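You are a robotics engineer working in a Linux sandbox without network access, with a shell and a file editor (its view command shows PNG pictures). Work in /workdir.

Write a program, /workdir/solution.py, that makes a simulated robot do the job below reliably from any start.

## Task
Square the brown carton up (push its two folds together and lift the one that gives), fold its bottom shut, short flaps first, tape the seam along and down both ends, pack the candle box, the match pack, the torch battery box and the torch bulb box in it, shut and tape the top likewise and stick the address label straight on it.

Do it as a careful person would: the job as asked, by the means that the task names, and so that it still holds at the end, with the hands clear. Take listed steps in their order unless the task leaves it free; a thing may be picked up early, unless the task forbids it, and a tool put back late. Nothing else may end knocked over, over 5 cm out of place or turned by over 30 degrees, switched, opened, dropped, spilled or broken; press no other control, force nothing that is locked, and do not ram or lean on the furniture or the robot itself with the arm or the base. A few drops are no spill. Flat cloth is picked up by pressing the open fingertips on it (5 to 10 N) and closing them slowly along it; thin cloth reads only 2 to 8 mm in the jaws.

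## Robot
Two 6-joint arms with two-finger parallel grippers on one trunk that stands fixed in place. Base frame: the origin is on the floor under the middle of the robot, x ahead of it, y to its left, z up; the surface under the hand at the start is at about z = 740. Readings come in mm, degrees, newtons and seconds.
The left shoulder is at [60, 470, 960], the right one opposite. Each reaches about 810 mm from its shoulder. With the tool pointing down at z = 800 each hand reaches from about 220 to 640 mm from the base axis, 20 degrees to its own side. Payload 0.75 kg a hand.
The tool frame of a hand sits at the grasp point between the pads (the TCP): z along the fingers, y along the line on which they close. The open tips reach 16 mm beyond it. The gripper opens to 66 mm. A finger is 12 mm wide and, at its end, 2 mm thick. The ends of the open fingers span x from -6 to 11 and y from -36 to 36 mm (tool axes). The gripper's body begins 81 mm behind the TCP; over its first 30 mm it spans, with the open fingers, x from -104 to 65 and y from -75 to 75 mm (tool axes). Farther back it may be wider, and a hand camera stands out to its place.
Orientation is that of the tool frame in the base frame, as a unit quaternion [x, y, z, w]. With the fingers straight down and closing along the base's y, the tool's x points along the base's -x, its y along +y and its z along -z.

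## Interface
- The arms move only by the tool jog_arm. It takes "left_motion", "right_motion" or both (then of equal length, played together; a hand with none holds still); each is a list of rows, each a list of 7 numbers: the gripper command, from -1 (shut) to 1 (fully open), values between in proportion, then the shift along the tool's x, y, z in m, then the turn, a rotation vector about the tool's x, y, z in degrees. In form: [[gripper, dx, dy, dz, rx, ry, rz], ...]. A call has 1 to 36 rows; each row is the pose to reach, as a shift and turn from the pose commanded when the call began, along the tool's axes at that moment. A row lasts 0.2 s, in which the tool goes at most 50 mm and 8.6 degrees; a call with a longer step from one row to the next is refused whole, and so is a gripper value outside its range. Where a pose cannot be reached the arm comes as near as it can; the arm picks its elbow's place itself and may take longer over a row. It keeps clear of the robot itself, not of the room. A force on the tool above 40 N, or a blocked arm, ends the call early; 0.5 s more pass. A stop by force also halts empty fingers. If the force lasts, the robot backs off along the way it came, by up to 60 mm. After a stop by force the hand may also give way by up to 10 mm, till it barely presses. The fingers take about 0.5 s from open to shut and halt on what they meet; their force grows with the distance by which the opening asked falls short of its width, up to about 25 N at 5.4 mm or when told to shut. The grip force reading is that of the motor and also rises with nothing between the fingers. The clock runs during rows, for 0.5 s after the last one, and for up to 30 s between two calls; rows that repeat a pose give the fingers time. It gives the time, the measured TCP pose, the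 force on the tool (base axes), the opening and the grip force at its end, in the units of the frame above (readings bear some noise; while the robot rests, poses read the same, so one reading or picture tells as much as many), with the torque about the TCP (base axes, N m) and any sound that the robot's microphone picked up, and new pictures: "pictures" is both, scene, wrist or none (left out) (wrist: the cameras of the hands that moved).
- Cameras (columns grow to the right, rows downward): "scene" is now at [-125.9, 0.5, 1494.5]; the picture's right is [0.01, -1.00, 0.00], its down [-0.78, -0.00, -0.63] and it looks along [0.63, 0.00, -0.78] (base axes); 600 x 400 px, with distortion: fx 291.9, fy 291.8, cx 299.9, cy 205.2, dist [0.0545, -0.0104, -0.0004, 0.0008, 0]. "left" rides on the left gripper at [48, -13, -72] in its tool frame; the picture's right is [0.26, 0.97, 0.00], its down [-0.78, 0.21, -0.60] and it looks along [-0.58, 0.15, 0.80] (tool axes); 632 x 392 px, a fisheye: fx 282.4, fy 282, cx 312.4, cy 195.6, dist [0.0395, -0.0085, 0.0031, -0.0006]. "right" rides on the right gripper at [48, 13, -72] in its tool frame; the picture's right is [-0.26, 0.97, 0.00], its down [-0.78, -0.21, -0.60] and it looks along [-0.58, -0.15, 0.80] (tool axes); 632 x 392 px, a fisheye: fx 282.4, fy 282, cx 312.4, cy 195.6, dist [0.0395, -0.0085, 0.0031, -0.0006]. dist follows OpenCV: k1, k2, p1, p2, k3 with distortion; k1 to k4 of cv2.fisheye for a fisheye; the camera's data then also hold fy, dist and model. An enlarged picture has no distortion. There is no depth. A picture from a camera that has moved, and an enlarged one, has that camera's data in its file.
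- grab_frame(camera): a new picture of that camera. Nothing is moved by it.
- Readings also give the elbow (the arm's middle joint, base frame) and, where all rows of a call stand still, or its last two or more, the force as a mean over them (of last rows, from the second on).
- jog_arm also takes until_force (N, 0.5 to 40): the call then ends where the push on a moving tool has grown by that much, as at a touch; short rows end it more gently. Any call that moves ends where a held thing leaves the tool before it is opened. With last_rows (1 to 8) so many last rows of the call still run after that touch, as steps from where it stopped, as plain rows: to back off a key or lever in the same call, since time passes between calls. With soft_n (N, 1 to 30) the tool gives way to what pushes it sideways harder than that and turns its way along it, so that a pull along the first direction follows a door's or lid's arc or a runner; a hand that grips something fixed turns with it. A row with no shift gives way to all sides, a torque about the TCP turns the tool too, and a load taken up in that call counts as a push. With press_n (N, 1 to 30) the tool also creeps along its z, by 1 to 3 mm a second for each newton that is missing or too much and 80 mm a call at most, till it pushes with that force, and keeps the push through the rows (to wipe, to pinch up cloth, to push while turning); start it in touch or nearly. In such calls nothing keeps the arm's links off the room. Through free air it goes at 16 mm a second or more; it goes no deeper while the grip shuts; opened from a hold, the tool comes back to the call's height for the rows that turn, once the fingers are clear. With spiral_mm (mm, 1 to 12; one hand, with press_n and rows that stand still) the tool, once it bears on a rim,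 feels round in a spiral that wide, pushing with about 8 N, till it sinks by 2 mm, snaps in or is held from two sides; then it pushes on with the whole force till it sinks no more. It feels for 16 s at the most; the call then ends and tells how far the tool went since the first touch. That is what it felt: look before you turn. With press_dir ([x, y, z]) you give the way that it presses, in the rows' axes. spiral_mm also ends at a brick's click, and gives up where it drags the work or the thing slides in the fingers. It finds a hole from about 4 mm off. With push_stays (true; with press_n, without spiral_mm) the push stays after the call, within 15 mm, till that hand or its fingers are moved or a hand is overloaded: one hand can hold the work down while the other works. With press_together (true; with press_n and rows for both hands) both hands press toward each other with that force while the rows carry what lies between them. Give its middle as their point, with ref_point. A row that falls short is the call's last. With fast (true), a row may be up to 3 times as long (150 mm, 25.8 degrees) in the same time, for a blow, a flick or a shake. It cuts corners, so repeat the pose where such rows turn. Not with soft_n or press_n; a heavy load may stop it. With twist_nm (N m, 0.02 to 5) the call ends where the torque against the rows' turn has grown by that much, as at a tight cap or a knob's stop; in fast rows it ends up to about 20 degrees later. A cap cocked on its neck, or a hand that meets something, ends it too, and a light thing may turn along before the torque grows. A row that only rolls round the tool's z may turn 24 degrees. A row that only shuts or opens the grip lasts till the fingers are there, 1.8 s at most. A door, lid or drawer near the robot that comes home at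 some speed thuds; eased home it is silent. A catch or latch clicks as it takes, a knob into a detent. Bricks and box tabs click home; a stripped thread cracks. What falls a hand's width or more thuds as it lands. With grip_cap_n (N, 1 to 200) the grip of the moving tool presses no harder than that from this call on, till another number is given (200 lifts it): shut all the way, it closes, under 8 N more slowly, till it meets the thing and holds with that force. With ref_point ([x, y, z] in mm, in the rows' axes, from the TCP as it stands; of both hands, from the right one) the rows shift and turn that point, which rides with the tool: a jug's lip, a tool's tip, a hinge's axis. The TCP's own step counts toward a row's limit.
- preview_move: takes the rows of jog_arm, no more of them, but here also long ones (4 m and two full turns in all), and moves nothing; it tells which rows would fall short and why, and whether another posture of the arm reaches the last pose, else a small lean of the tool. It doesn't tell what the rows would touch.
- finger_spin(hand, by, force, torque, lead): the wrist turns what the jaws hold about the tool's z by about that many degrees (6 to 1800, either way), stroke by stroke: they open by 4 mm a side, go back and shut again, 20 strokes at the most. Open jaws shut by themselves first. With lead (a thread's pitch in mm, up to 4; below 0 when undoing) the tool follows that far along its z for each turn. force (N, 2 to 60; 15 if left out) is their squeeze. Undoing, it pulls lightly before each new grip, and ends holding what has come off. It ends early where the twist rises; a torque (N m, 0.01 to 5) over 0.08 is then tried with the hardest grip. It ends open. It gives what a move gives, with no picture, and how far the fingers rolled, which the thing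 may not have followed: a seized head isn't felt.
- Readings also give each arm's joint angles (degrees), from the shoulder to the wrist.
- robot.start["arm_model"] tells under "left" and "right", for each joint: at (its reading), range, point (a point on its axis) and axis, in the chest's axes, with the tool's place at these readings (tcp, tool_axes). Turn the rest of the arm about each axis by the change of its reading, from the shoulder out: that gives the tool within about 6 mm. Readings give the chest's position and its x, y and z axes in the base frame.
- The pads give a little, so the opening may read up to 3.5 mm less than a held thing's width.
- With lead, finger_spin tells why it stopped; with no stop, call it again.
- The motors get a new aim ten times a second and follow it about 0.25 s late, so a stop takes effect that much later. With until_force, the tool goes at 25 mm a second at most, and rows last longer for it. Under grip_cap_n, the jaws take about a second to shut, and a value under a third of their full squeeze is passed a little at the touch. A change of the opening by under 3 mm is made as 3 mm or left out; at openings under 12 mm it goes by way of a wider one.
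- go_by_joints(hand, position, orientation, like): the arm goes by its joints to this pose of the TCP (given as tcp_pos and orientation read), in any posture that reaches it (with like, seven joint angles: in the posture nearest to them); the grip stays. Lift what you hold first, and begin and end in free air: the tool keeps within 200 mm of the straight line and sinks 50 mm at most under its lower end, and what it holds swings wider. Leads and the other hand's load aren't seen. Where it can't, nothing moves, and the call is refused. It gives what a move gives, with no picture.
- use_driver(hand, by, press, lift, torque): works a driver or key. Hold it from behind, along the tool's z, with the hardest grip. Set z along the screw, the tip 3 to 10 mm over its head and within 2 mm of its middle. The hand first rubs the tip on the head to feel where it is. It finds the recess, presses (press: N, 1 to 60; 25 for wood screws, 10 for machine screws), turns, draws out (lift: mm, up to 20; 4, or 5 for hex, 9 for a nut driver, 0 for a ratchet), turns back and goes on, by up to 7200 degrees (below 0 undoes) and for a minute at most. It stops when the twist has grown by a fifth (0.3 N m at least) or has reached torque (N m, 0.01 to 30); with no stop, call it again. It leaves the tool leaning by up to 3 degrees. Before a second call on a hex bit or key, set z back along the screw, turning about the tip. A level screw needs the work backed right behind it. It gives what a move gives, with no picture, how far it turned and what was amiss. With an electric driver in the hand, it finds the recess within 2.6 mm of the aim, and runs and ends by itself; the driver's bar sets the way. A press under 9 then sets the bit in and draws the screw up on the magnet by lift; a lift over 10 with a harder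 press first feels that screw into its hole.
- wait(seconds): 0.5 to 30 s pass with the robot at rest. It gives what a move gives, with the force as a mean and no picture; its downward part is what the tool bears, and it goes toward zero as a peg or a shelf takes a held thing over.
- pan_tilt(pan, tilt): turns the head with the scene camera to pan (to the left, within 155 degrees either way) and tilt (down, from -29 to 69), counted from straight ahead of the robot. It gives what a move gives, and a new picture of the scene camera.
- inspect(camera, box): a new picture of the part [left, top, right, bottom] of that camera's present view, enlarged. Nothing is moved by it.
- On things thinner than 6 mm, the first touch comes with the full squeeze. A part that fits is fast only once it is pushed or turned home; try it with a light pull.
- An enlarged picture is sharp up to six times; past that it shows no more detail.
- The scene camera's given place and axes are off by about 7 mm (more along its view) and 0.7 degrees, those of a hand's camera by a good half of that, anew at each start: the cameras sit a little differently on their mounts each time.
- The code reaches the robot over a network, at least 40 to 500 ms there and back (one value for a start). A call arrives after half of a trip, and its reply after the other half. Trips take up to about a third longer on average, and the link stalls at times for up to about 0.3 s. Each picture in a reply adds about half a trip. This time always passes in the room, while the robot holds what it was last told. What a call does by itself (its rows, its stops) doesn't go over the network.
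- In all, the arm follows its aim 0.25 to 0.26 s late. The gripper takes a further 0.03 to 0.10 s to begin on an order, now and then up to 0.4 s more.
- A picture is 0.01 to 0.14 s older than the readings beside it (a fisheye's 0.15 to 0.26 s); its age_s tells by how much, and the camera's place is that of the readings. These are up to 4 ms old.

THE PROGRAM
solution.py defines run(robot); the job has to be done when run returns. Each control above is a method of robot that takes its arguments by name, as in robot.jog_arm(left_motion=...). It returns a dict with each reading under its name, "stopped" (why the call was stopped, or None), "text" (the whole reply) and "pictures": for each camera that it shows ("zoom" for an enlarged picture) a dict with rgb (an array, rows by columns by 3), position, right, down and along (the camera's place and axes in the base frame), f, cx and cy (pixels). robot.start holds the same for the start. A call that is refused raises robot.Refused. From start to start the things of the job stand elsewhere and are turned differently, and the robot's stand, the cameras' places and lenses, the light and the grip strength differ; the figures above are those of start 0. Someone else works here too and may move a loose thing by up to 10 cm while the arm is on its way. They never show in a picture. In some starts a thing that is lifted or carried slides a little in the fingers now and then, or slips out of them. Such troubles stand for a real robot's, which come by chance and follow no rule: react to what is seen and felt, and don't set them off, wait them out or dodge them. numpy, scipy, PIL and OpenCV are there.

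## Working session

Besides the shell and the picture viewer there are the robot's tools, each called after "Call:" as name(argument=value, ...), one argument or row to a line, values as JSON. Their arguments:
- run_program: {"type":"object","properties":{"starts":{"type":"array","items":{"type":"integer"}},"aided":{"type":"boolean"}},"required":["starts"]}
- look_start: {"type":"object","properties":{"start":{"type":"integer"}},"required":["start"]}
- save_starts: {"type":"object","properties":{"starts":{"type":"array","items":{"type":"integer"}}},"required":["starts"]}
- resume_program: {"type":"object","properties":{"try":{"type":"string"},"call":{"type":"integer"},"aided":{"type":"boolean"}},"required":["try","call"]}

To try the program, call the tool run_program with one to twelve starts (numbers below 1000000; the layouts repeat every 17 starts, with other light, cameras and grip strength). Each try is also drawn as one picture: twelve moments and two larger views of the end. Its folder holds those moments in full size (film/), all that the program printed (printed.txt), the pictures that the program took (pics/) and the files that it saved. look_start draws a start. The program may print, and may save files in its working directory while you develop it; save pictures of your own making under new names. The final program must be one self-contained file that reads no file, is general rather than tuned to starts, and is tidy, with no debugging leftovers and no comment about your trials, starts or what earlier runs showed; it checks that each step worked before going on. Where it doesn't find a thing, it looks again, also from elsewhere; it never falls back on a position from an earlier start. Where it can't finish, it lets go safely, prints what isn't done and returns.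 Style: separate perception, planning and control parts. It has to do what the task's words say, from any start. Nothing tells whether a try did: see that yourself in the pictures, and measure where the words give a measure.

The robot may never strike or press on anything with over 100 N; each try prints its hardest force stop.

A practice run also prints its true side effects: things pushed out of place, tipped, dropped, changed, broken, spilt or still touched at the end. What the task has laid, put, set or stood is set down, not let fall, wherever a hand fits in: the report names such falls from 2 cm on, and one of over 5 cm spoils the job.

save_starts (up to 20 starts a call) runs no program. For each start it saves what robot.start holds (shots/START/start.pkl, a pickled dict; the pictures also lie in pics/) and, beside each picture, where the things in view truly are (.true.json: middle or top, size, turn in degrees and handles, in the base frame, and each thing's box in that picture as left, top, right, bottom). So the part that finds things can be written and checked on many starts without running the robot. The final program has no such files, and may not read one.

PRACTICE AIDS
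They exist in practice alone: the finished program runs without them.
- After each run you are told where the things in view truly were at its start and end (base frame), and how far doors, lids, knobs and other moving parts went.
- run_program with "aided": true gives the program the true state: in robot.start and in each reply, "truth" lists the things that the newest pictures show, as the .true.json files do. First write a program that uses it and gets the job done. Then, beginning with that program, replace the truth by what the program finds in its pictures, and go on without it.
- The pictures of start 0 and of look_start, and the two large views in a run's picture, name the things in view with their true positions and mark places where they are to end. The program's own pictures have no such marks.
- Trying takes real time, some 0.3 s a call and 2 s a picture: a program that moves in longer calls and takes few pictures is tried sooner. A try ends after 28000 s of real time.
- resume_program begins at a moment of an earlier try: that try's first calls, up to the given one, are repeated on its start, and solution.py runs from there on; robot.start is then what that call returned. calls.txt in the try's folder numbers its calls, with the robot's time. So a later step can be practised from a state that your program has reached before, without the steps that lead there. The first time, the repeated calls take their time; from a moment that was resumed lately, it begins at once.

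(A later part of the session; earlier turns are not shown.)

View /workdir/m.png

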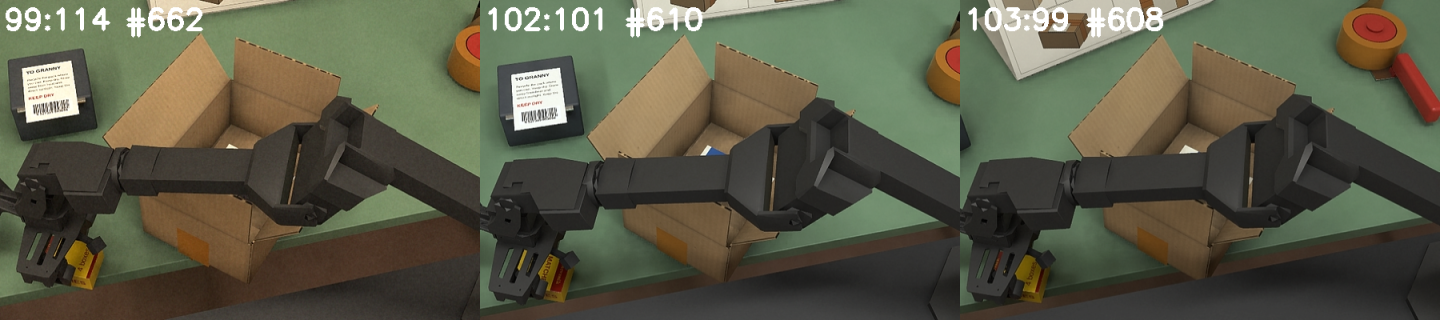

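```bash
cd /workdir && python3 -c "
import cv2,numpy as np
cv2.imwrite('m.png',np.hstack([cv2.imread('runs/136_start%d/film.png'%s)[600:900,60:620] for s in (99,102,103)]))"; cmp solution.py keep/v136.py && echo final in place
```

```text
final in place
```

View /workdir/m.png

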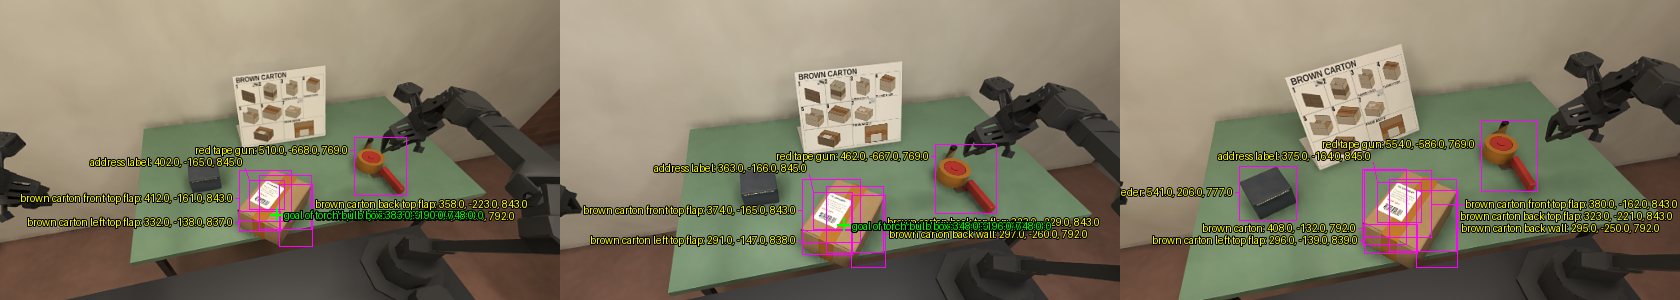

